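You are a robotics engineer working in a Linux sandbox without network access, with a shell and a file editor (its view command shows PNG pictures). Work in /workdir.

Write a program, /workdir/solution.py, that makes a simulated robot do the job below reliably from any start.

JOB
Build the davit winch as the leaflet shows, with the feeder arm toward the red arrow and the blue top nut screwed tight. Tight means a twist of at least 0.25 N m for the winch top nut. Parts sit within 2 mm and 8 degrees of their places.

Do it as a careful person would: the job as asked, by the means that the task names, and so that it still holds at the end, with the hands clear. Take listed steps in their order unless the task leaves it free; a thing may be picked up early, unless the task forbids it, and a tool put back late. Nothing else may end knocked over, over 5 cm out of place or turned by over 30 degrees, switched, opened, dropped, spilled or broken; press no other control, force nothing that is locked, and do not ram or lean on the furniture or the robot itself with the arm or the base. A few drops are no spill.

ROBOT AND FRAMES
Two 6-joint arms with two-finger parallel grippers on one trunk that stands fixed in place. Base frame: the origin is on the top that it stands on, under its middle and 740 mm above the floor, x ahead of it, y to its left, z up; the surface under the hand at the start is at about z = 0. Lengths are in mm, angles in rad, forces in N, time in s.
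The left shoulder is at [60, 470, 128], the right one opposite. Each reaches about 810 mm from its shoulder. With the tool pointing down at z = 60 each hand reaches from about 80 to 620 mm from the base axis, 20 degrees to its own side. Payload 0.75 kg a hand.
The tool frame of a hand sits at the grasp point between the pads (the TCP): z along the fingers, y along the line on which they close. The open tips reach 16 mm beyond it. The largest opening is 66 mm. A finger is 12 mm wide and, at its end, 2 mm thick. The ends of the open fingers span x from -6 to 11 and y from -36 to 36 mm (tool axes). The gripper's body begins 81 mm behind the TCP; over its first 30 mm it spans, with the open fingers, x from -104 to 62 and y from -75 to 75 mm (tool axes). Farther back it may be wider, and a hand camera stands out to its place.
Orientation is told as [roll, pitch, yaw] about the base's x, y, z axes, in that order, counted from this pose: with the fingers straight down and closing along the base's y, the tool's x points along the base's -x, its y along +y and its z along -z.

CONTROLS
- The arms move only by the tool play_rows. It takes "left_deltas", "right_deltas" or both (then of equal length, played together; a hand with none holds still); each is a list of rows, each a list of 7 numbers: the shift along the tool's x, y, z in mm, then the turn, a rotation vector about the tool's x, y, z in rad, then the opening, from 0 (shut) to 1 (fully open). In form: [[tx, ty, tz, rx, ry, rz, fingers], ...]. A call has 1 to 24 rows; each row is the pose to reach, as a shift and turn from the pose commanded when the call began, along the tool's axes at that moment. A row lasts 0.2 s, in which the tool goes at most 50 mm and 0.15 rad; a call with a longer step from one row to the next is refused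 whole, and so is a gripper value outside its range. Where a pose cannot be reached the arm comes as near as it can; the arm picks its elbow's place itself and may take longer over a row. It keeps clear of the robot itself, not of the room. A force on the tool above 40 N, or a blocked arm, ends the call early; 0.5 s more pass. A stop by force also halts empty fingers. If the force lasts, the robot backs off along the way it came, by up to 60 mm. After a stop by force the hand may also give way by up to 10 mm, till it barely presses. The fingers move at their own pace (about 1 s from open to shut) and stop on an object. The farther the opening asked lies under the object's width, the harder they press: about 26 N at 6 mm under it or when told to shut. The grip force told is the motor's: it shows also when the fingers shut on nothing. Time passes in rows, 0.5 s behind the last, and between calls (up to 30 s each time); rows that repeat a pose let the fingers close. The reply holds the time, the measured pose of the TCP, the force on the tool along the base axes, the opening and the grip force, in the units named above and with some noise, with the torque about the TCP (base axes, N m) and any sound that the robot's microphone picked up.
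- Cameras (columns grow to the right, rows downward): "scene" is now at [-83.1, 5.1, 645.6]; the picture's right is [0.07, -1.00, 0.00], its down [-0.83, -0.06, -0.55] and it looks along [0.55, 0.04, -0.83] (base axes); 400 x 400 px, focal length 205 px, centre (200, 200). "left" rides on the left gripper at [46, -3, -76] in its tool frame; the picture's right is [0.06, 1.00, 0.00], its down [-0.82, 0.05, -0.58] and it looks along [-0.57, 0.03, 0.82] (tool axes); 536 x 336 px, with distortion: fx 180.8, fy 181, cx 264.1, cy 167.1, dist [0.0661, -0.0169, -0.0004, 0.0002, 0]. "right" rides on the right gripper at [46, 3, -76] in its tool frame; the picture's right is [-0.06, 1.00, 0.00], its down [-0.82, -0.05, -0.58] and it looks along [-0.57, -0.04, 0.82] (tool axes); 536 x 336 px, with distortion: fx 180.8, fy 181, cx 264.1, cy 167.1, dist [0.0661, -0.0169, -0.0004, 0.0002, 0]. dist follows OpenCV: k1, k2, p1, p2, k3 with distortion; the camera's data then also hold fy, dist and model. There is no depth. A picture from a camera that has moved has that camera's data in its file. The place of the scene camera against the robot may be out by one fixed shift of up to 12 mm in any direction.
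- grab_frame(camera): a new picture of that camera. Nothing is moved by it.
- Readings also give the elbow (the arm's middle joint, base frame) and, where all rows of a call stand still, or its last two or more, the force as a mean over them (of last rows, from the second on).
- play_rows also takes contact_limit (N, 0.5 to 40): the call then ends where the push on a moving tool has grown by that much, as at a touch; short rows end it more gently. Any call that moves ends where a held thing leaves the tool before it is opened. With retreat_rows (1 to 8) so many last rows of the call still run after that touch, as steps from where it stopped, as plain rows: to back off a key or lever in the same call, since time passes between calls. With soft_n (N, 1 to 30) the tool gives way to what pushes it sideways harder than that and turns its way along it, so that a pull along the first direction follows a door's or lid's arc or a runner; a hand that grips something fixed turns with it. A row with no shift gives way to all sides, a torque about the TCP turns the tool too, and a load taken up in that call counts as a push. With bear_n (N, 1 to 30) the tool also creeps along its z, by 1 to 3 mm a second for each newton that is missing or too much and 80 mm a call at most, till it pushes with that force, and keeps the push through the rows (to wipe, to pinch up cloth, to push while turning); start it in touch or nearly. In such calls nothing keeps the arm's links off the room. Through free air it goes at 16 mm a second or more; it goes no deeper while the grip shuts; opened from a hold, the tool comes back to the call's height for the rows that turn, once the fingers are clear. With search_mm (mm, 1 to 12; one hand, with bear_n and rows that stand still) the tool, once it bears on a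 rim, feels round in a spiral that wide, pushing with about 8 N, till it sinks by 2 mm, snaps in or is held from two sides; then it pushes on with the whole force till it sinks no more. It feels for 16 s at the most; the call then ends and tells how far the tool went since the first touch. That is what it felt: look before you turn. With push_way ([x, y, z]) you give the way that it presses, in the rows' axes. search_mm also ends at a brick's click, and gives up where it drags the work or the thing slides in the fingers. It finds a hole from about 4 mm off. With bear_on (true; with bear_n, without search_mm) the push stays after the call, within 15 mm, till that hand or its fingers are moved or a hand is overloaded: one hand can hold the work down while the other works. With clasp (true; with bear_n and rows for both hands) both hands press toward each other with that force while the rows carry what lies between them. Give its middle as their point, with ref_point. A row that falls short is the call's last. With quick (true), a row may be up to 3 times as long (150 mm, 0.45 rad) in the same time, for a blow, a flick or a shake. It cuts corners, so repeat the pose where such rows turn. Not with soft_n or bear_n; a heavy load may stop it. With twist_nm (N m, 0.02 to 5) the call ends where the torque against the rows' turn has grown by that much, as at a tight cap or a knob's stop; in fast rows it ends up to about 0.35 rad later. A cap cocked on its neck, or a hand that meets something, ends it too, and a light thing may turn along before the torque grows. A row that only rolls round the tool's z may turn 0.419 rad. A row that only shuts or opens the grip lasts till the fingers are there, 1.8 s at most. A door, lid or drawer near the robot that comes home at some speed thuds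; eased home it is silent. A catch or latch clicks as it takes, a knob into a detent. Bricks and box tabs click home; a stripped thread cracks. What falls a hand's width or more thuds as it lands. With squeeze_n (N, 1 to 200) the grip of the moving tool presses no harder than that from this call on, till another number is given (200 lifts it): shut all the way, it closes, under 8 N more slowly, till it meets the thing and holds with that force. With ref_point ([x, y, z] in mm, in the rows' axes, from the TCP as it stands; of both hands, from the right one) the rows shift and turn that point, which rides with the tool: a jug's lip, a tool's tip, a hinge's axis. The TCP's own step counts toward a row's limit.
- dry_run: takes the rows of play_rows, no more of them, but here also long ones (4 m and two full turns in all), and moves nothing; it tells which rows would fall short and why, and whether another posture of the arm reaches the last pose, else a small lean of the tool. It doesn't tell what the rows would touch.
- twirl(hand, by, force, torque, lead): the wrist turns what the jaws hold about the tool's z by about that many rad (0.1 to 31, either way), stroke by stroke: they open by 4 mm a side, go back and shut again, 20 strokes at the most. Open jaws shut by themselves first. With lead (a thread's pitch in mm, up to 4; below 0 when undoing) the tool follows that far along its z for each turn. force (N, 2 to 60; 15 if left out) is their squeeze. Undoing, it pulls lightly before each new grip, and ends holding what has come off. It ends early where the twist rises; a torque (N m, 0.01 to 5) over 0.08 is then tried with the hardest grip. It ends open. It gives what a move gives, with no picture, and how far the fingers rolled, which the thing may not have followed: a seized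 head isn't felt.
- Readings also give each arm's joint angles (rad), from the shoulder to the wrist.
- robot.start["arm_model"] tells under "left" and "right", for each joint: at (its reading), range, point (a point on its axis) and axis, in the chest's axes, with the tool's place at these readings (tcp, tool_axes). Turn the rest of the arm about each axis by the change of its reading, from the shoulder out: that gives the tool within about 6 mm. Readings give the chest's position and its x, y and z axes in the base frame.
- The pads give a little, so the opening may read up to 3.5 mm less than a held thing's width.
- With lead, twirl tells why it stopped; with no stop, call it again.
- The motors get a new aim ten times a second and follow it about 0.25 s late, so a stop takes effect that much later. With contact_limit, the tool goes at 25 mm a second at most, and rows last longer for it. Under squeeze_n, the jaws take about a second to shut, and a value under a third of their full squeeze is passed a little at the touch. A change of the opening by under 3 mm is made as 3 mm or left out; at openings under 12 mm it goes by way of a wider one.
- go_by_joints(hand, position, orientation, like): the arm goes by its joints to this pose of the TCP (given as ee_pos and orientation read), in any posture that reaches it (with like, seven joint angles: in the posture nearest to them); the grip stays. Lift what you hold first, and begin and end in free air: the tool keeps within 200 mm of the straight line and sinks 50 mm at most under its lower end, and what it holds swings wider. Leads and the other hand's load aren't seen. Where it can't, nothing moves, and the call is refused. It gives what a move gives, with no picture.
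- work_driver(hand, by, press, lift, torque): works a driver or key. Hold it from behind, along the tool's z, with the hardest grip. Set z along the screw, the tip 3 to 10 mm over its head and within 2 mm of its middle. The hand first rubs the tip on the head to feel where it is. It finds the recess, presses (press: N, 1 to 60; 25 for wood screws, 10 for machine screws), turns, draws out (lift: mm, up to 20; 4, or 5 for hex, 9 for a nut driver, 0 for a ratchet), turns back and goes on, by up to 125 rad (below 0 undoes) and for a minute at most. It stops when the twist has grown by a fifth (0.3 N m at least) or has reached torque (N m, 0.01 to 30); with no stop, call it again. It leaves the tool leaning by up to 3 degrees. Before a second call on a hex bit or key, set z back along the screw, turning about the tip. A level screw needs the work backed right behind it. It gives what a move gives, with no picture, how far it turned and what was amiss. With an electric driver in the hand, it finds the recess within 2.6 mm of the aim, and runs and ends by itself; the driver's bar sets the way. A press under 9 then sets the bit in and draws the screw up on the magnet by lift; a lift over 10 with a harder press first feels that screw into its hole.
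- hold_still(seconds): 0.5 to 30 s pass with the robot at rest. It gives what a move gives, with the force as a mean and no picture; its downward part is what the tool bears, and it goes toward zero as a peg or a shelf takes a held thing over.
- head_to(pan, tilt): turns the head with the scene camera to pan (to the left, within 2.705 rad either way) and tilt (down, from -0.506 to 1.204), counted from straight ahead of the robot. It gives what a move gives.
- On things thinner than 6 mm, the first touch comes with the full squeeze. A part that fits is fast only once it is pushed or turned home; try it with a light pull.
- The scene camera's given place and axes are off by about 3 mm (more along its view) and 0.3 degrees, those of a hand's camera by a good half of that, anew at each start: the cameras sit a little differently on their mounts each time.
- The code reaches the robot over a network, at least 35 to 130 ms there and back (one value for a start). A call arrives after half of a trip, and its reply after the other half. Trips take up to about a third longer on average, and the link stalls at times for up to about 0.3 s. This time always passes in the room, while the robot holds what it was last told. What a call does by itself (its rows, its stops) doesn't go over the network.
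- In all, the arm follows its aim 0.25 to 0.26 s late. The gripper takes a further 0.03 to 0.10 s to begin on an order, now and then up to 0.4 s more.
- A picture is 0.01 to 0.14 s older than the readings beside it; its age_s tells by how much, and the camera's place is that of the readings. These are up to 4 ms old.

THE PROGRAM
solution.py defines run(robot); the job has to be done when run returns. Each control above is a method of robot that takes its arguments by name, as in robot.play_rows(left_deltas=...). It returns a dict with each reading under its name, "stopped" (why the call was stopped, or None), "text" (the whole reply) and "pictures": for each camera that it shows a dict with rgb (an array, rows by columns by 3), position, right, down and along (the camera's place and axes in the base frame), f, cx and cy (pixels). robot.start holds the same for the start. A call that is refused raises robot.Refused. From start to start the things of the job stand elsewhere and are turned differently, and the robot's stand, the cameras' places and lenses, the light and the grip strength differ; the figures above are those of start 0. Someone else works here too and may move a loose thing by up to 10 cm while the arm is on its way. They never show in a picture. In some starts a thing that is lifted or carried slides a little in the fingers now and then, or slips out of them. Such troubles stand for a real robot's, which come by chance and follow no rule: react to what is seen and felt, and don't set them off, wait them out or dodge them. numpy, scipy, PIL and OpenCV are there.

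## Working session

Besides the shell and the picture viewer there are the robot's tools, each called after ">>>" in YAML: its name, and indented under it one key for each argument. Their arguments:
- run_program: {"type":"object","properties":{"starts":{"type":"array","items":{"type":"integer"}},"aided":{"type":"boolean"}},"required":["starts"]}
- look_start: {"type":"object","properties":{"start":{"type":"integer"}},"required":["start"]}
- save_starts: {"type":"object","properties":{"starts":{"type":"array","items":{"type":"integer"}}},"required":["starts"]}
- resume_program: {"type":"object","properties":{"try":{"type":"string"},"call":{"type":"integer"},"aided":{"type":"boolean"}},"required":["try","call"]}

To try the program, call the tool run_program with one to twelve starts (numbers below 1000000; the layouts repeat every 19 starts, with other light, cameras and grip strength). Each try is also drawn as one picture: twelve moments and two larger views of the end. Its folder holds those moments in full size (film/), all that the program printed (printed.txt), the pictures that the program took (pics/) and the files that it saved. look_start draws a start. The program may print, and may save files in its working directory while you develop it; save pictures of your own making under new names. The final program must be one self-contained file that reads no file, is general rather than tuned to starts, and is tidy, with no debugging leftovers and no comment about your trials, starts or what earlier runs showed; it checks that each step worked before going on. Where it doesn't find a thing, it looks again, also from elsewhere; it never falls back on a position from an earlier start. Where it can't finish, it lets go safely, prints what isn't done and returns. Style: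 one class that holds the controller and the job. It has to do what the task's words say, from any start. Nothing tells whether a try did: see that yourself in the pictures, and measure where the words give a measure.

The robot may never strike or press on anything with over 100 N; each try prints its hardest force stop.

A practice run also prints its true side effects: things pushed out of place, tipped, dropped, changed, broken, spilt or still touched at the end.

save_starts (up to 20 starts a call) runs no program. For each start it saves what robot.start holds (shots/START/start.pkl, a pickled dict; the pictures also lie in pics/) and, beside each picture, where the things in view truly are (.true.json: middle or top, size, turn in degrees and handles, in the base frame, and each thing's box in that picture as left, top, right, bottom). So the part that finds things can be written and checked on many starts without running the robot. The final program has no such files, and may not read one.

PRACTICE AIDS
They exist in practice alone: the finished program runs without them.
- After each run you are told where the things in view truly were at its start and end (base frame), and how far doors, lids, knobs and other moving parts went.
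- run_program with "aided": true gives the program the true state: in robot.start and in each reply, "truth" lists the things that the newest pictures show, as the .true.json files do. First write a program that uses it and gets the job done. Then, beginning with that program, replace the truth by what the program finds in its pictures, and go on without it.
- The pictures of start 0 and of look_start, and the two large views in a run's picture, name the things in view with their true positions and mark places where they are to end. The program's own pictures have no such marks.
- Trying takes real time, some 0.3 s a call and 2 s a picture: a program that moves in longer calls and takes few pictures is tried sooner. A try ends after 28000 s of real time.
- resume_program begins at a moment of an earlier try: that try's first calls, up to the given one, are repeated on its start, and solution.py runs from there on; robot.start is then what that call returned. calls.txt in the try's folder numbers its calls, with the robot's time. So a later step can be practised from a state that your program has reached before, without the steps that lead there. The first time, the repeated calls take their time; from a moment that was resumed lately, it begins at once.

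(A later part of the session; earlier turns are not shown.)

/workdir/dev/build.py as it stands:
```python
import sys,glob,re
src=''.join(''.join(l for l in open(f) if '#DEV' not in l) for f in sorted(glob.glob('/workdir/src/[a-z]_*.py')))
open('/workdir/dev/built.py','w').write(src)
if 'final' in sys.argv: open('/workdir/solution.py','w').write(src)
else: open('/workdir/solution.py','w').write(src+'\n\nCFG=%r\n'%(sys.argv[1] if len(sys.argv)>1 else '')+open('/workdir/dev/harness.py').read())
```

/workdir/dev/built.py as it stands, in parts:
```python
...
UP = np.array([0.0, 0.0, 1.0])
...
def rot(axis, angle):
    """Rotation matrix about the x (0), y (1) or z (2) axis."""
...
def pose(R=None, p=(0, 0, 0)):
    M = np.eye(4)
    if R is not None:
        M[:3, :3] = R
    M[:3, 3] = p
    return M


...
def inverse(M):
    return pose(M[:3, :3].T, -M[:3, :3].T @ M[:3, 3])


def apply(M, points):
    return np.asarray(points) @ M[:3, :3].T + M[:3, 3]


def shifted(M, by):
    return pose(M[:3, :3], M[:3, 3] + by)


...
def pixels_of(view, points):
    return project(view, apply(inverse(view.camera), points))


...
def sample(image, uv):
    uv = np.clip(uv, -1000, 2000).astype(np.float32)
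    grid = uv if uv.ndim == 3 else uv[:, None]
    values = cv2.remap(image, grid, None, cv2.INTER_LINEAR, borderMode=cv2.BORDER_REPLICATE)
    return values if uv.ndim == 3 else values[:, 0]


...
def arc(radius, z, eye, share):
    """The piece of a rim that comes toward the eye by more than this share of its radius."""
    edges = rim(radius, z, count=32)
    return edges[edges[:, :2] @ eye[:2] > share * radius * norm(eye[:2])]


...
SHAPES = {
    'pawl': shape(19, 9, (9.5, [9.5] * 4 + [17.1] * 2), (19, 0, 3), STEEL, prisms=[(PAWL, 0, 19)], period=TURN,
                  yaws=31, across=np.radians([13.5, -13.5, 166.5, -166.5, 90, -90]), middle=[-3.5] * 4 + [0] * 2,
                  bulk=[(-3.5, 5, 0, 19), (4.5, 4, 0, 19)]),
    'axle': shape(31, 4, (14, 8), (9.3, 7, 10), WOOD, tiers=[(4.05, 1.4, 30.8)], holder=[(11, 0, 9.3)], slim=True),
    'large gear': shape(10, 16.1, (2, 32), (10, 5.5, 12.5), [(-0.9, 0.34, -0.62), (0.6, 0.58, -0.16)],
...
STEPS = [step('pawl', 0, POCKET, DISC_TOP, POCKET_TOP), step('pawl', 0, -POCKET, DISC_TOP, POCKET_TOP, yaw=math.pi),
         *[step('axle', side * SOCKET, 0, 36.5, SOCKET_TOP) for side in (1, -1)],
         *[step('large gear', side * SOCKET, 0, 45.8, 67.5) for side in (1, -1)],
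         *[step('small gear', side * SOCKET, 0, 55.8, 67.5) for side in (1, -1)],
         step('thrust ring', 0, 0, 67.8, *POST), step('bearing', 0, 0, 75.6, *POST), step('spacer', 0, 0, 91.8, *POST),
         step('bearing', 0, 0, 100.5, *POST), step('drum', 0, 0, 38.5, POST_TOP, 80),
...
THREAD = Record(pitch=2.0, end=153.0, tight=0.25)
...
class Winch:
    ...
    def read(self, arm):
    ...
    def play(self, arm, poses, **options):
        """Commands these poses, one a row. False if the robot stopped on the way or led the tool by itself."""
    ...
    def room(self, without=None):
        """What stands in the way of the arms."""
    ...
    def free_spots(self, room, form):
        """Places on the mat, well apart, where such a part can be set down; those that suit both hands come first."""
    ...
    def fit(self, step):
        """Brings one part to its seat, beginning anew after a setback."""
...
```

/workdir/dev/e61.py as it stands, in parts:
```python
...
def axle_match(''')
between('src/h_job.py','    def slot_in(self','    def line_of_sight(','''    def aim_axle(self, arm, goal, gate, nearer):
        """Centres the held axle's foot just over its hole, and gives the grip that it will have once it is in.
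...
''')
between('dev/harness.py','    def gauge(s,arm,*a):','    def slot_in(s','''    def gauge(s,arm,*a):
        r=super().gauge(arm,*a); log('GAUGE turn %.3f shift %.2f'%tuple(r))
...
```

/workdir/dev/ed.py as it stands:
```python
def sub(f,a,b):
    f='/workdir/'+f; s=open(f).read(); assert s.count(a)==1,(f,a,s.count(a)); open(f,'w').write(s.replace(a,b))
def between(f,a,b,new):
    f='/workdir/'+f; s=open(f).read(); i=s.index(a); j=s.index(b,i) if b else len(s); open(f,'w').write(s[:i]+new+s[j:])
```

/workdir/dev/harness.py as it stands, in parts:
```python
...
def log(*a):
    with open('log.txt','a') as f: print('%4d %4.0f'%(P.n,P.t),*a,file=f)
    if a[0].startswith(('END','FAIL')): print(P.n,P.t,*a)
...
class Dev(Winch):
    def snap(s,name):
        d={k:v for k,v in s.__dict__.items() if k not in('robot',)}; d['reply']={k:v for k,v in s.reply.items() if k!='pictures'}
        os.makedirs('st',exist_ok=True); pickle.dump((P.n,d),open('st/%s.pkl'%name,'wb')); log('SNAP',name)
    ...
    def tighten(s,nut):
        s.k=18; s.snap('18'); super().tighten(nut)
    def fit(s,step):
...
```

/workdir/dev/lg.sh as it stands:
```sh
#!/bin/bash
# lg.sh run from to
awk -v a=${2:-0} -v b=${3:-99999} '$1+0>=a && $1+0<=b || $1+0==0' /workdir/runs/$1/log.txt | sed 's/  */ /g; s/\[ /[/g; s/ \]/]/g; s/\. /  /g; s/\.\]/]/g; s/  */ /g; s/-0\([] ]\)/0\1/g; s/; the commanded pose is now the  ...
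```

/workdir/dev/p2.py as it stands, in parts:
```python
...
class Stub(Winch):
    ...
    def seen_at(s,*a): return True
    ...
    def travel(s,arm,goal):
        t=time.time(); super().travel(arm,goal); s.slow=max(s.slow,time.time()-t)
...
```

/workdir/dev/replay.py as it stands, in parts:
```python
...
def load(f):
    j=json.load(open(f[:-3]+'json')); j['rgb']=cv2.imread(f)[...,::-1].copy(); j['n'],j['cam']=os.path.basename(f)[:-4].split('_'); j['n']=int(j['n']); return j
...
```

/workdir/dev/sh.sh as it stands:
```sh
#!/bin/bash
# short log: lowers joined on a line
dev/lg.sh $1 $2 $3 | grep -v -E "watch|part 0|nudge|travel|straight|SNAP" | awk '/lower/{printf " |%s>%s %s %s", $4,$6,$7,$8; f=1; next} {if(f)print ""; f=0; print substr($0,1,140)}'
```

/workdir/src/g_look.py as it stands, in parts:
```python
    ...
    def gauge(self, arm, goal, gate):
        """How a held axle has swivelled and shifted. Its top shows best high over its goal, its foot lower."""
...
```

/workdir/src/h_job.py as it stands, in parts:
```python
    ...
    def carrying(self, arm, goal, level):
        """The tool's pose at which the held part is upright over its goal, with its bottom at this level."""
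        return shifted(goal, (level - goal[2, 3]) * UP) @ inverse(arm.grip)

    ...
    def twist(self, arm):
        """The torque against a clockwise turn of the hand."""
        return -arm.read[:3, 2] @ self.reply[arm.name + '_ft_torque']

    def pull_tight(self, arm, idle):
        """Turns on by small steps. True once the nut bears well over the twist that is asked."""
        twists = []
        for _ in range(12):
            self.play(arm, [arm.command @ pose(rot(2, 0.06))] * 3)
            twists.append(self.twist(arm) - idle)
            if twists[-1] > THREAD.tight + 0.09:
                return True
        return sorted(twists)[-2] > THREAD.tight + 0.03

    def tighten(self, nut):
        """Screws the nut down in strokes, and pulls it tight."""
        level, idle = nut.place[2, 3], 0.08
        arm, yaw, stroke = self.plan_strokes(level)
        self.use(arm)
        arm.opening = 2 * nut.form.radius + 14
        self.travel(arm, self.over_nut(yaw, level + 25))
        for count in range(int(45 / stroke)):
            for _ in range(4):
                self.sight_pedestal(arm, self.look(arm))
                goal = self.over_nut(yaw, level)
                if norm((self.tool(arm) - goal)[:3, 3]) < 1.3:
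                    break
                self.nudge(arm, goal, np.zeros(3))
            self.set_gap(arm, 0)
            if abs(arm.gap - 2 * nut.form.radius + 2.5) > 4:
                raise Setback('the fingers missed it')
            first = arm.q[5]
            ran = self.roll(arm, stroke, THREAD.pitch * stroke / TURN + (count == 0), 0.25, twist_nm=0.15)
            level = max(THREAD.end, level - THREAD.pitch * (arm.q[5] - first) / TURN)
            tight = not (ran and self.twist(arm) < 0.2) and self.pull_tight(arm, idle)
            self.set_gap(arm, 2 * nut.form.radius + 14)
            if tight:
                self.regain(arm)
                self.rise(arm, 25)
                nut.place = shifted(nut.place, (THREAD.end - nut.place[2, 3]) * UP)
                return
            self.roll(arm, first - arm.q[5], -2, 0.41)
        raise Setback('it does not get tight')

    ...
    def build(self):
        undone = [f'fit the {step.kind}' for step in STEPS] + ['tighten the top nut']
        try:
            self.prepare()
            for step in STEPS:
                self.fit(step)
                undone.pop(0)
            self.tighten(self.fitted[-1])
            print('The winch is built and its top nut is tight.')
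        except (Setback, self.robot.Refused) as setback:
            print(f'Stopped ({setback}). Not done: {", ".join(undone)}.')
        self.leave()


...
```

```bash
cd /workdir; dev/sh.sh 048_start152 | cut -c1-220
```

```text
 108 0 PLAN axle left cost 0.9 link 27 tilt 20.0 yaw -70.0 -94.6 from [301 -70] to [385 108 36] 1.8s
 118 185 gap 0 -> 6.6 25.0
 124 192 GAUGE turn -0.025 shift -1.25
 |54.2>53.1 [0.3 0.5] |50.2>50.9 [0.7 0.2]
 129 198 AIM hand turn -0.025 rest 0.0
 |43.4>43.4 [0.5 -0.4] |35.9>42.6 [1.1 -2.2] |40.6>37.8 [0.9 -2.7] |34.0>37.4 [0.8 -2.6]
 137 205 SLOT [1.21, 1.26, 1.68, 1.44]
 137 205 TEST mouth 5
 |43.3>39.4 [0.2 -1.5]
 146 214 GAUGE turn 0.025 shift -1.75
 |54.2>54.7 [1.3 -0.4] |50.2>50.4 [0.4 0]
 151 220 AIM hand turn 0.025 rest 0.0
 |42.9>43.4 [-0.4 -0.1] |35.9>35.4 [0.4 -1.1]
 155 223 SLOT [1.65, 1.77]
 155 223 TEST mouth 6
 |43.3>42.1 [-0.3 0.4]
 164 232 GAUGE turn -0.150 shift -2.00
 |54.2>54.0 [0.8 0.4] |50.2>49.4 [0.4 -0.2]
 169 238 AIM hand turn -0.038 rest 2.1
 |41.9>41.5 [0 -1] |34.0>36.6 [-0.4 0.2]
 173 242 SLOT [0.91, 1.16]
 173 242 TEST mouth -6
 |43.3>37.8 [-0.7 0.1]
 182 251 GAUGE turn -0.100 shift -2.25
 |54.2>52.6 [0.8 -0.3] |50.2>50.2 [-0.7 -0.8] |49.7>48.9 [1.2 0.1] |48.9>48.6 [1.1 0.2] |48.6>48.4 [0.2 -1.5]
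 193 261 AIM hand turn -0.050 rest 0.9
 |40.9>41.3 [0 -1.2] |34.0>35.7 [0.1 -0.5]
 197 264 SLOT [1.06, 1.52]
 197 264 TEST mouth -6
 |43.3>41.6 [-0.9 0.8]
 206 274 GAUGE turn -0.150 shift -2.25
 |54.2>52.5 [1 -0.6] |50.2>50.6 [0.3 -0.7]
 211 280 AIM hand turn -0.038 rest 2.1
 |43.1>44.8 [0.9 -0.5] |37.3>39.3 [-0.3 -0.3] |34.0>37.5 [-0.3 0.7]
 217 284 SLOT [0.9, 0.84, 1.15]
 217 284 TEST deep 7
 224 292 GAUGE turn -0.200 shift -2.75
 |54.2>54.5 [1.6 0] |50.2>51.0 [0.6 0.3]
 229 298 AIM hand turn -0.050 rest 2.8
 |43.5>44.3 [-0.3 -0.1] |42.0>41.2 [-1 1] |34.0>37.1 [-0.3 0.4]
 235 303 SLOT [1.18, 1.03, 1.08]
 235 303 TEST deep -7
 242 311 GAUGE turn 0.000 shift -2.50
 |54.2>53.0 [0.4 0.8] |50.2>51.7 [1.6 -0.3] |49.7>50.1 [-0.1 -0.6]
 249 318 AIM hand turn 0.000 rest 0.0
 |42.6>43.3 [1.1 0.2] |35.8>37.6 [0.4 -1.8]
 253 321 SLOT [1.22, 1.31]
 255 323 gap 14.3 -> 14.8 0.0
 257 325 SEEN axle 0.88/21 [-0.1 0 -0.5] ped 0.93/135 odd 0.7 d [0.2 0.1 0.1]
 257 325 PLAN axle right cost 0.9 link 258 tilt 20.0 yaw 70.0 65.4 from [344 -112] to [334 57 36] 0.9s
 273 346 gap 0 -> 6.6 24.8
 279 353 GAUGE turn 0.000 shift -1.75
 |54.2>52.6 [-1.5 0.6] |50.2>52.1 [0 2] |49.7>48.8 [0.2 -0.6]
 286 360 AIM hand turn 0.000 rest 0.0
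 |41.3>41.3 [0 0.7] |34.0>35.6 [0.2 0.8]
 290 363 SLOT [1.11, 1.07]
 290 363 TEST mouth -6
 |43.3>36.3 [-0.5 -0.4]
 299 373 GAUGE turn 0.000 shift -1.50
 |54.2>51.6 [-1.5 -1.6] |50.2>49.1 [-0.3 -0.2]
 304 378 AIM hand turn 0.000 rest 0.0
 |41.6>41.6 [0.3 1] |34.1>35.5 [0.3 1]
 308 382 SLOT [1.05, 1.01]
 308 382 TEST mouth -6
 |43.3>41.9 [0.2 0.6]
 317 391 GAUGE turn 0.175 shift -1.50
 |54.2>52.9 [0.3 -1] |50.2>51.3 [0.8 0.5]
 322 396 AIM hand turn 0.175 rest 0.0
 |43.8>44.6 [0.3 -0.7] |37.1>37.8 [0 0.5] |34.0>35.6 [0.4 1.7]
 328 401 SLOT [1.34, 1.12, 0.9]
 328 401 TEST mouth 6
 |43.3>40.6 [-0.7 -1.6]
 337 411 GAUGE turn -0.425 shift 0.25
 |54.2>55.4 [-1.3 1.1] |50.2>50.8 [0.7 1.1] |49.7>48.6 [-0.1 -0.5]
 344 418 AIM hand turn 0.000 rest 8.8
 |41.1>42.0 [0.9 2.8] |34.0>36.7 [-1.4 -3.1]
 348 422 RETRY slot [0.48, 0.68]
 353 428 GAUGE turn -0.175 shift -3.00
 |54.2>56.3 [-0.3 0.4] |50.2>49.8 [-0.9 -0.7] |49.7>49.5 [-0.9 -0.7] |49.2>48.5 [0.1 -0.5]
 362 436 AIM hand turn -0.044 rest 2.4
 |41.0>42.5 [-0.4 -0.1] |40.8>39.7 [-1.2 -2.3] |34.0>38.6 [0 0.3] |34.0>38.6 [0 0.4] |34.0>38.6 [0 0.5] |34.0>38.5 [0.2 0.9] |34.0>38.6 [0.1 0.9]
 376 447 SLOT [0.73, 0.88, 1.04, 1.03, 1.07, 1.08, 1.15]
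 376 447 TEST mouth 6
 |43.3>43.0 [0.1 0.5]
 385 457 GAUGE turn -0.200 shift -3.00
 |54.2>53.6 [-0.3 -0.2] |50.2>49.6 [0 0.4]
 390 462 AIM hand turn -0.050 rest 2.7
 |42.1>44.8 [-0.2 0.3] |37.3>37.5 [0.7 1.9] |34.0>37.4 [-0.2 -0.2]
 396 467 SLOT [0.69, 1.13, 1.14]
 396 467 TEST deep -7
 403 475 GAUGE turn 0.000 shift -3.25
 |54.2>51.8 [-0.1 0.2] |50.2>51.5 [-0.2 0.1]
 408 481 AIM hand turn 0.000 rest 0.0
 |44.0>47.0 [-0.7 1.5] |47.0>44.4 [-0.8 -0.3] |36.9>36.4 [0 0.2]
 414 486 SLOT [0.3, 1.16, 1.4]
 414 486 TEST deep 7
 421 494 GAUGE turn -0.125 shift -3.50
 |54.2>50.3 [-4.3 -0.3] |50.2>48.2 [0.9 -1.1] |48.2>48.3 [0.6 0.2]
 428 501 AIM hand turn -0.031 rest 1.7
 |40.8>39.6 [-0.1 0.2] |34.0>37.2 [-0.2 -0.2]
 432 504 SLOT [0.97, 1.18]
 434 507 gap 14.3 -> 14.8 0.0
 436 508 SEEN axle 0.88/21 [0 0 0.1] ped 0.85/105 odd 0.8 d [0.1 -0.2 0.2]
 436 508 END wall 870
```

```bash
cd /workdir/dev; cat z39.py; ls ../runs/048_start152/ov | head -30 | tr '\n' ' '; python3 z39.py 048_start152:124,279,337,353 047_start152:124,271
```

```text
import sys,cv2,numpy as np
ims=[]
for spec in sys.argv[1:]:
    run,ns=spec.split(':')
    for n in ns.split(','):
        im=cv2.imread('/workdir/runs/%s/ov/%04d.jpg'%(run,int(n))); cx,cy=(536-264)*3,(336-128)*3
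        im=cv2.resize(im[cy-135:cy+135,cx-135:cx+135],(400,400),interpolation=cv2.INTER_CUBIC); cv2.putText(im,run[-3:]+' '+n,(4,16),0,.55,(0,255,255),2); ims.append(im)
while len(ims)%4: ims.append(0*ims[0])
cv2.imwrite('/tmp/m1.png',np.vstack([np.hstack(ims[i:i+4]) for i in range(0,len(ims),4)]))
0111.jpg 0113.jpg 0115.jpg 0117.jpg 0120.jpg 0122.jpg 0124.jpg 0127.jpg 0129.jpg 0131.jpg 0133.jpg 0135.jpg 0137.jpg 0139.jpg 0141.jpg 0144.jpg 0146.jpg 0149.jpg 0151.jpg 0153.jpg 0155.jpg 0157.jpg 0159.jpg 0162.jpg 0164.jpg 0167.jpg 0169.jpg 0171.jpg 0173.jpg 0175.jpg 
```

View /tmp/m1.png

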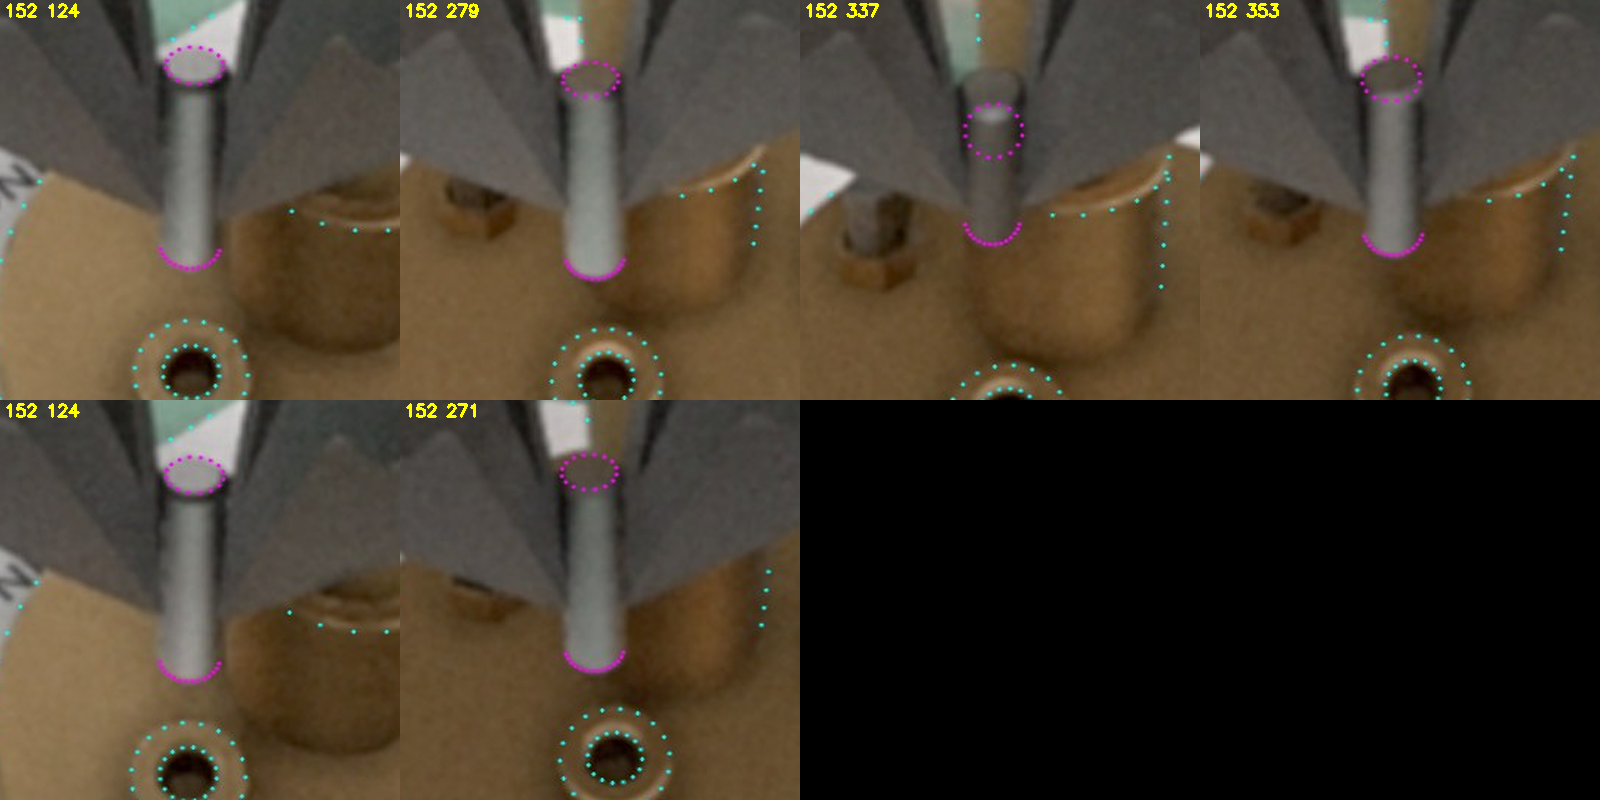

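```bash
cd /workdir/dev; cat > z50.py <<'EOF'
import pickle,glob,sys,numpy as np
sys.path.insert(0,'/workdir/dev')
from built import *
import built,__main__
for f in sorted(glob.glob('/workdir/runs/047_start152/vw/*.pkl')):
    n=int(f[-8:-4])
    if not 170<n<227: continue
    d,name,v=pickle.load(open(f,'rb')); view=Record(**v)
    arm=[a for a in d['arms'] if a.name==name][0]
    if arm.held is None: continue
    view.soft=cv2.GaussianBlur(view.rgb.astype(np.float32),(0,0),0.7)
    mouth=shifted(arm.held.place,9.3*UP); eye=apply(inverse(mouth),view.camera[:3,3])
    hole,around=[sample(view.soft,pixels_of(view,apply(mouth,arc(r,0,eye,0.75)[:,:3]))).mean() for r in (2.2,6.3)]
    print(n,'level %.1f'%(view.camera@inverse(arm.mount)@arm.grip)[2,3],'ratio %.2f'%(hole/around),round(hole),round(around))
EOF
python3 z50.py; grep -n "def make_view" -A14 ../src/b_vision.py
```

```text
171 level 122.8 ratio 0.21 33 160
173 level 42.7 ratio 0.24 35 145
176 level 25.7 ratio 0.25 36 145
178 level 25.1 ratio 0.27 40 151
180 level 23.3 ratio 0.27 39 143
182 level 16.4 ratio 0.41 51 125
184 level 14.9 ratio 0.49 63 129
186 level 9.6 ratio 0.59 59 101
188 level 43.6 ratio 0.19 32 168
190 level 47.0 ratio 0.23 38 163
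193 level 121.8 ratio 0.22 36 165
195 level 42.1 ratio 0.20 31 155
198 level 29.3 ratio 0.23 33 143
200 level 22.1 ratio 0.46 63 137
202 level 15.6 ratio 0.66 80 121
204 level 8.1 ratio 0.65 60 91
206 level 6.9 ratio 0.82 59 72
209 level 130.5 ratio 0.24 35 143
211 level 41.9 ratio 0.20 30 149
214 level 40.4 ratio 0.22 35 157
216 level 19.5 ratio 0.73 83 113
218 level 20.0 ratio 0.45 61 134
220 level 20.6 ratio 0.61 75 123
222 level 13.4 ratio 0.53 62 115
224 level 6.9 ratio 0.89 60 68
11:def make_view(picture):
12-    rgb = np.asarray(picture['rgb'], np.uint8)
13-    return Record(rgb=rgb, soft=cv2.GaussianBlur(rgb.astype(np.float32), (0, 0), 0.6),
14-                  focal=np.array([picture['f'], picture.get('fy', picture['f'])], float),
15-                  centre=np.array([picture['cx'], picture['cy']], float),
16-                  dist=np.array(picture.get('dist', np.zeros(5)), float),
17-                  camera=camera_pose(picture), blind=np.zeros(rgb.shape[:2], np.uint8))
18-
19-
20-def project(view, points):
21-    """Pixels of points that are given in the camera's frame."""
22-    depth = np.maximum(points[..., 2], 1e-3)
23-    x, y = points[..., 0] / depth, points[..., 1] / depth
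24-    k1, k2, p1, p2, k3 = view.dist
25-    r2 = np.minimum(x * x + y * y, 3.2)
```

```bash
cd /workdir/dev; grep -l "drop" t*.py; for f in $(grep -l "drop" t*.py | tail -3); do echo "## $f"; cat $f; done; cat > e62.py <<'EOF'
from ed import *
between('src/h_job.py','    def pull_tight(self','    def tighten(','''    def pull_tight(self, arm, idle):
        """Turns on by small steps. Gives the twist that the nut bears once that is well over what is asked, else 0."""
        twists = []
        for _ in range(12):
            self.play(arm, [arm.command @ pose(rot(2, 0.06))] * 3)
            twists.append(self.twist(arm) - idle)
            if twists[-1] > THREAD.tight + 0.09:
                return twists[-1]
        borne = sorted(twists)[-2]
        return borne if borne > THREAD.tight + 0.03 else 0.0

''')
sub('src/h_job.py','"""Screws the nut down in strokes, and pulls it tight."""','"""Screws the nut down in strokes, pulls it tight and gives the twist that it bore."""')
sub('src/h_job.py',"tight = not (ran and self.twist(arm) < 0.2) and self.pull_tight(arm, idle)","borne = 0.0 if ran and self.twist(arm) < 0.2 else self.pull_tight(arm, idle)")
sub('src/h_job.py',"            if tight:\n","            if borne:\n")
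sub('src/h_job.py',"(THREAD.end - nut.place[2, 3]) * UP)\n                return\n","(THREAD.end - nut.place[2, 3]) * UP)\n                return borne\n")
sub('src/h_job.py',"""            self.tighten(self.fitted[-1])
            print('The winch is built and its top nut is tight.')""","""            borne = self.tighten(self.fitted[-1])
            print(f'The winch is built, and its top nut is tight at {borne:.2f} N m.')""")
sub('dev/harness.py',"s.k=18; s.snap('18'); super().tighten(nut)","s.k=18; s.snap('18'); return super().tighten(nut)")
EOF
python3 e62.py; ls ../runs | grep -E "^(045|030)"; ls ../runs/045_start160/st
```

```text
030_start100
030_start102
030_start103
030_start104
030_start108
030_start109
030_start110
030_start111
045_start152
045_start160
00.pkl
01.pkl
02.pkl
03.pkl
04.pkl
05.pkl
r0036.pkl
```

```bash
cd /workdir/dev; cat > t22.py <<'EOF'
spot=w.free_spots(w.room(),SHAPES['axle'])[0]; log('SPOT',spot)
w.drop=('axle',spot[0],spot[1],14,0.5)
w.fit(STEPS[2]); w.fit(STEPS[3])
EOF
cd ..; python3 dev/build.py "resume='045_start160/st/02.pkl',code='t22.py'"; awk 'length>120' dev/built.py; python3 -c "import solution"
```

```text
(no output)
```

>>> resume_program:
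  try: "045_start160"
  call: 117

```text
start 160: the program ran to its end; ended at 315 s after 102 calls; force stops 0; side effects: none; picture: runs/049_start160/film.png
truly, at the start (base frame, mm): gear axle middle [339.0, -120.0, 25.0], turned 45.0 degrees; large winch gear middle [297.0, -163.0, 14.0], turned 45.0 degrees; gear axle middle [297.0, -78.0, 25.0], turned 45.0 degrees; large winch gear middle [255.0, -120.0, 14.0], turned 45.0 degrees; thrust ring middle [233.0, -28.0, 13.0], turned 45.0 degrees; roller bearing middle [177.0, -85.0, 17.0], turned 45.0 degrees; bearing spacer middle [124.0, -138.0, 14.0], turned 45.0 degrees; roller bearing middle [124.0, -32.0, 17.0], turned 45.0 degrees; winch drum middle [453.0, 240.0, 49.0], turned 45.0 degrees; black tailing jaw middle [544.0, 106.0, 16.0], turned 45.0 degrees; grey tailing jaw middle [619.0, 180.0, 16.0], turned 45.0 degrees; line feeder arm middle [590.0, 300.0, 30.0], turned 45.0 degrees; winch spindle middle [182.0, 30.0, 58.0], turned 45.0 degrees; winch top nut middle [679.0, 240.0, 16.0], turned 45.0 degrees; winch pedestal middle [357.0, 74.0, 85.0], turned 45.0 degrees; winch leaflet middle [156.0, 245.0, 133.0], turned 44.0 degrees
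truly, at the end (base frame, mm): large winch gear middle [297.0, -163.0, 14.0], turned 45.0 degrees; winch pawl middle [382.0, 48.0, 47.0], turned -133.0 degrees; gear axle middle [332.0, 49.0, 53.0], turned 146.0 degrees; large winch gear middle [255.0, -120.0, 14.0], turned 45.0 degrees; winch pawl middle [332.0, 100.0, 47.0], turned 46.0 degrees; thrust ring middle [233.0, -28.0, 13.0], turned 45.0 degrees; roller bearing middle [177.0, -85.0, 17.0], turned 45.0 degrees; bearing spacer middle [124.0, -138.0, 14.0], turned 45.0 degrees; roller bearing middle [124.0, -32.0, 17.0], turned 45.0 degrees; winch drum middle [453.0, 240.0, 49.0], turned 45.0 degrees; black tailing jaw middle [545.0, 106.0, 16.0], turned 45.0 degrees; grey tailing jaw middle [619.0, 180.0, 16.0], turned 45.0 degrees; line feeder arm middle [590.0, 300.0, 30.0], turned 45.0 degrees; winch top nut middle [679.0, 240.0, 16.0], turned 45.0 degrees; winch pedestal middle [357.0, 74.0, 85.0], turned 45.0 degrees; winch kit board middle [375.0, 56.0, 22.0], turned 45.0 degrees
truly, parts that move: blue mailer front wall turns from 90 (shut) to 0 (open) degrees: 0 at the start, 0 to 0 on the way, 0 at the end
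axle: test drop
219 315.2 END wall 277
```

```bash
cd /workdir; dev/sh.sh 049_start160 | cut -c1-220
```

```text
 117 0 SPOT [233.35 26.35 9]
 117 0 PLAN axle left cost 1.2 link 28 tilt 28.0 yaw -70.0 -74.6 from [300 -72] to [384 107 36] 1.8s
 127 203 gap 0 -> 6.4 33.1
 129 205 DROP from 84
 131 209 gap 31.4 -> 31.5 0.0
 133 213 gap 0 -> 0.0 22.0
 133 213 SETBACK axle test drop
 134 214 gap 10.0 -> 9.9 0.1
 139 220 left ped none 1.00
 139 220 found thrust ring [236.7 -19.6 9] -0.0 1.87
 139 220 found spindle [184.8 37.9 9] 0.0 1.51
 139 220 found FALLEN axle [217.8 19.6 9] 30.4 1.16
 139 220 RECOVERED False
 139 220 PLAN axle left cost 5.7 link 12 tilt 44.0 yaw -60.0 -134.6 from [343 -114] to [384 107 36] 2.3s
 148 238 gap 0 -> 6.7 33.4
 154 247 GAUGE turn -0.225 shift 0.75
 |54.2>54.0 [-1.2 -0.5] |50.2>50.9 [-0.6 0]
 159 253 AIM hand turn -0.225 rest 0.0
 |43.4>43.8 [0.5 0] |36.3>43.5 [1.3 0.2] |36.0>38.6 [1.3 -2.3] |34.0>38.6 [1.2 -2.2] |34.0>38.6 [1.1 -2.1] |34.0>38.3 [1.2 -2] |34.0>38.3 [1.2 -2]
 173 265 SLOT [1.75, 1.61, 1.15, 1.2, 1.14, 1.1, 1.01]
 175 268 gap 14.2 -> 14.7 0.1
 177 269 SEEN axle 0.96/23 [0 0.1 -0.1] ped 0.86/106 odd 0.9 d [0.1 -0.1 -0.3]
 177 269 PLAN axle FALLEN rights=True left cost 5.9 link 38 tilt 36.0 yaw -149.6 25.4 from [218 20] to [333 55 36] 0.3s
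 194 288 gap 0 -> 6.7 33.0
 200 297 GAUGE turn 0.000 shift 0.00
 |54.2>53.0 [-0.8 -2.5] |50.2>51.5 [-0.3 1.8] |49.7>48.9 [1.1 0.6] |48.9>48.7 [0.7 1.1] |48.7>47.6 [0.5 0.9]
 211 308 AIM hand turn 0.000 rest 0.0
 |40.1>39.3 [-0.3 -0.1] |34.0>36.8 [-0.4 0.3]
 215 311 SLOT [0.98, 0.88]
 217 314 gap 14.2 -> 14.7 0.1
 219 315 SEEN axle 0.92/22 [0 0.1 -0.3] ped 0.87/115 odd 1.0 d [0.4 0 0.1]
 219 315 END wall 277
```

```bash
cd /workdir; cp -r src src_050; python3 dev/build.py final; cp solution.py dev/final_050.py; awk 'length>120' solution.py; grep -n -i -E "DEV|debug|trial|start [0-9]|open\(" solution.py | head; wc -l solution.py; cd dev; python3 p2.py 0 | tail -5; python3 -c "
for n in [138,140,156,157,161,163,165,166,167,168,171,172,173,174,175,176,177,178,179,180,182,184,185,186,187]: print(n,n%19,end=' | ')"
```

```text
2040 solution.py
138 5 | 140 7 | 156 4 | 157 5 | 161 9 | 163 11 | 165 13 | 166 14 | 167 15 | 168 16 | 171 0 | 172 1 | 173 2 | 174 3 | 175 4 | 176 5 | 177 6 | 178 7 | 179 8 | 180 9 | 182 11 | 184 13 | 185 14 | 186 15 | 187 16 | Traceback (most recent call last):
  File "/workdir/dev/p2.py", line 47, in <module>
    for st in STEPS: w.fit(st)
                     ~~~~~^^^^
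  File "/workdir/dev/built.py", line 1987, in fit
    self.put(leg.arm, leg.goal, leg.gates)
    ~~~~~~~~^^^^^^^^^^^^^^^^^^^^^^^^^^^^^^
  File "/workdir/dev/built.py", line 1826, in put
    if bring(arm, goal, gates, attempt):
       ~~~~~^^^^^^^^^^^^^^^^^^^^^^^^^^^
  File "/workdir/dev/built.py", line 1797, in slot_in
    straightened = self.aim_axle(arm, goal, gate, (0, 0, 2, -2, 0)[attempt])
  File "/workdir/dev/built.py", line 1780, in aim_axle
    turn, shift = self.gauge(arm, goal, gate)
                  ~~~~~~~~~~^^^^^^^^^^^^^^^^^
  File "/workdir/dev/built.py", line 1412, in gauge
    match += axle_match(self.watch(arm), poses, eye)
             ~~~~~~~~~~^^^^^^^^^^^^^^^^^^^^^^^^^^^^^
  File "/workdir/dev/built.py", line 721, in axle_match
    shaft = steps_across(view, poses, np.vstack([arc(4.05, z, eye, 0.8) for z in levels]))
  File "/workdir/dev/built.py", line 285, in steps_across
    uv, ahead = [project(view, points @ poses[:, :3, :3].transpose(0, 2, 1) + poses[:, None, :3, 3])
                 ~~~~~~~^^^^^^^^^^^^^^^^^^^^^^^^^^^^^^^^^^^^^^^^^^^^^^^^^^^^^^^^^^^^^^^^^^^^^^^^^^^^
  File "/workdir/dev/built.py", line 169, in project
    k1, k2, p1, p2, k3 = view.dist
                         ^^^^^^^^^
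AttributeError: 'NoneType' object has no attribute 'dist'
```

```bash
cd /workdir/dev; cat p2.py
```

```text
from off import *
from built import *
import built
from t4 import TRUE
class R: Refused=KeyError
class Stub(Winch):
    def regain(s,arm): pass
    def play(s,arm,poses,**k): arm.command=poses[-1]; return True
    def follow(s,arm,path,pace=1.,learn=True,**k):
        room=s.room(arm.held)
        for q in path: s.minlink=min(s.minlink,link_clearance(room,arm,q))
        s.dist+=np.abs(np.diff(np.vstack([arm.q,path]),axis=0)).max(1).sum()
        arm.q=np.array(path[-1]); arm.command=arm.read=forward(arm,arm.q)[0]; return True
    def nudge(s,arm,goal,point,learn=True): return s.straight(arm,goal)
    def set_gap(s,arm,gap): arm.opening=gap; arm.gap=gap or s.width-1.5
    def look(s,arm): return None
    def sight_pedestal(s,*a): return True
    def spot_again(s,*a): return True
    def follow_part(s,*a): pass
    def watch(s,*a,**k): pass
    def seen_at(s,*a): return True
    def lower(s,arm,goal,level,guided=True):
        s.body=min(s.body,(clearance(s.room(arm.held),apply(s.carrying(arm,goal,max(level,goal[2,3])),HAND_BODY)),arm.held.kind)); super().lower(arm,goal,max(level,goal[2,3]),guided)
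    body=(99,'')
    def travel(s,arm,goal):
        t=time.time(); super().travel(arm,goal); s.slow=max(s.slow,time.time()-t)
    def next_leg(s,step):
        l=super().next_leg(step); part=l.part; s.width=l.hold.width; k=link_clearance(s.room(),l.arm,joints_for(l.arm,shifted(grasp_pose(part.form,part.place,l.hold,l.tilt),-l.arm.errors[FOOT])))
        s.txt.append('%s%s:%s%.0f/%.1f'%(('UP ' if l.rights else '')+('' if l.gates else 'RELAY '),part.kind[:5],l.arm.name[0],np.degrees(l.tilt),l.cost)+('(%.0f)'%k if k<20 else '')); return l
    def survey(s,*a,**k): pass
    def recover(s,leg): s.failed=(leg,leg.part); raise Setback('stub')
def mk(n,rng=None):
    r=R(); r.start=pickle.load(open(f'/workdir/shots/{n}/start.pkl','rb')); w=Stub(r)
    v=make_view(r.start['pictures']['scene']); M,m=spot_pedestal(v,(350,0),300,np.radians([45])); w.mat=spot_mat(v,M); L,_=spot_leaflet(v,w.mat)
    off=np.r_[rng.uniform(-10,10,2),0] if rng else np.zeros(3)
    w.leaflet=shifted(L,PED[:3,3]-M[:3,3]+off); w.mat.place=shifted(w.mat.place,PED[:3,3]-M[:3,3]+off); w.pedestal=shifted(PED,off); w.floor=MAT
    for a in w.arms: a.errors[FOOT]=off
    for k,x,y in TRUE:
        f=SHAPES[k]; w.loose.append(Record(kind=k,form=f,holder=f.holder,place=upright(np.array([x,y,f.rests])+off,math.pi/4)))
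    w.txt=[]; w.minlink=99; w.dist=0; w.slow=0
    return w
if __name__=='__main__':
  for n in map(int,sys.argv[1:]):
    t=time.time(); w=mk(n,np.random.default_rng(n))
    for a in w.arms: w.park(a)
    try:
        for st in STEPS: w.fit(st)
        a,y,k=w.plan_strokes(159); w.use(a); w.travel(a,w.over_nut(y,184)); w.txt.append('stroke %s %.1f'%(a.name,k)); w.leave()
    except Setback as e: w.txt.append('FAIL %s'%e)
    print(n,w.body,w.leaflet[:2,3].round(),'link %.0f dist %.0f slow %.1f t %.0f'%(w.minlink,w.dist,w.slow,time.time()-t),' '.join(w.txt),flush=True)
```

```bash
cd /workdir/dev; python3 - <<'EOF'
s=open('p2.py').read()
s=s.replace("    def seen_at(s,*a): return True\n","    def seen_at(s,*a): return True\n    def gauge(s,arm,goal,gate):\n        for above in (105,25): s.travel(arm,s.carrying(arm,goal,gate+above))\n        return 0.,0.\n")
s=s.replace("class R: Refused","built.gapes=lambda *a: False\nclass R: Refused")
open('p2.py','w').write(s)
EOF
ls ../shots | tr '\n' ' '; python3 p2.py 0 1 2 3 4 5 6 7 8 9 11 13 14 15 16 2>&1 | cut -c1-150
```

```text
0 1 11 13 14 15 152 16 160 2 3 380 381 382 383 384 385 386 387 388 389 391 393 394 395 396 399 4 400 401 402 403 405 406 407 408 410 412 414 415 418 419 420 421 422 425 426 427 5 6 7 8 9 0 (np.float64(6.27302374814991), 'axle') [195. 258.] link 7 dist 87 slow 0.1 t 21 pawl:r36/5.7 RELAY pawl:r10/9.6 pawl:r36/4.6 axle:l20/0.9 axle:r20/0
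1 (np.float64(7.119524462140967), 'axle') [150. 258.] link 1 dist 90 slow 0.2 t 22 pawl:r36/5.6 RELAY pawl:r10/9.6 pawl:r36/4.6 axle:l28/1.2 axle:r20/
2 (np.float64(7.119524462141002), 'axle') [143. 242.] link 4 dist 91 slow 0.2 t 22 pawl:r36/5.5 RELAY pawl:r10/9.6 pawl:r36/4.6 axle:l28/1.2 axle:r20/
3 (np.float64(7.119524462140931), 'axle') [132. 238.] link -6 dist 98 slow 0.2 t 21 pawl:r36/5.8 RELAY pawl:r10/9.6 pawl:r36/4.6 axle:l28/2.2(16) axle
4 (np.float64(7.11952446214091), 'axle') [203. 280.] link 13 dist 86 slow 0.2 t 20 pawl:r36/5.8 RELAY pawl:r10/9.6 pawl:r36/4.6 axle:l28/1.2 axle:r20/
5 (np.float64(7.119524462140983), 'axle') [174. 279.] link 0 dist 93 slow 0.2 t 22 pawl:r36/5.8 RELAY pawl:r10/9.6 pawl:r36/4.6 axle:l28/1.3 axle:r20/
6 (np.float64(7.119524462141055), 'axle') [153. 248.] link -3 dist 96 slow 0.2 t 22 pawl:r36/5.8 RELAY pawl:r10/9.6 pawl:r36/4.6 axle:l28/1.5 axle:r20
7 (np.float64(7.119524462140801), 'axle') [162. 260.] link 5 dist 87 slow 0.2 t 19 pawl:r36/5.3 RELAY pawl:r10/9.6 pawl:r36/4.6 axle:l28/1.2 axle:r20/
8 (np.float64(7.119524462140952), 'axle') [153. 260.] link 6 dist 90 slow 0.2 t 19 pawl:r36/5.8 RELAY pawl:r10/9.7 pawl:r36/4.5 axle:l28/1.2 axle:r20/
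9 (np.float64(7.119524462141072), 'axle') [166. 230.] link 10 dist 91 slow 0.2 t 19 pawl:r36/5.8 RELAY pawl:r10/9.6 pawl:r36/4.6 axle:l28/1.2 axle:r20
11 (np.float64(7.119524462140921), 'axle') [136. 250.] link -8 dist 93 slow 0.2 t 20 pawl:r36/5.6 RELAY pawl:r10/9.6 pawl:r36/4.6 axle:l36/2.4 axle:r2
13 (np.float64(6.273023748149853), 'axle') [194. 270.] link 10 dist 91 slow 0.2 t 20 pawl:r36/5.4 RELAY pawl:r10/9.6 pawl:r36/4.6 axle:l20/1.1 axle:r2
14 (np.float64(7.119524462140915), 'axle') [214. 293.] link 10 dist 86 slow 0.2 t 19 pawl:r36/5.6 RELAY pawl:r10/9.6 pawl:r36/4.6 axle:l28/1.2 axle:r2
15 (np.float64(7.119524462140996), 'axle') [174. 265.] link 7 dist 87 slow 0.2 t 20 pawl:r36/5.1 RELAY pawl:r10/9.6 pawl:r36/4.6 axle:l28/1.2 axle:r20
16 (np.float64(7.1195244621408795), 'axle') [160. 261.] link 5 dist 91 slow 0.2 t 22 pawl:r36/5.8 RELAY pawl:r10/9.6 pawl:r36/4.6 axle:l28/1.2 axle:r2
```

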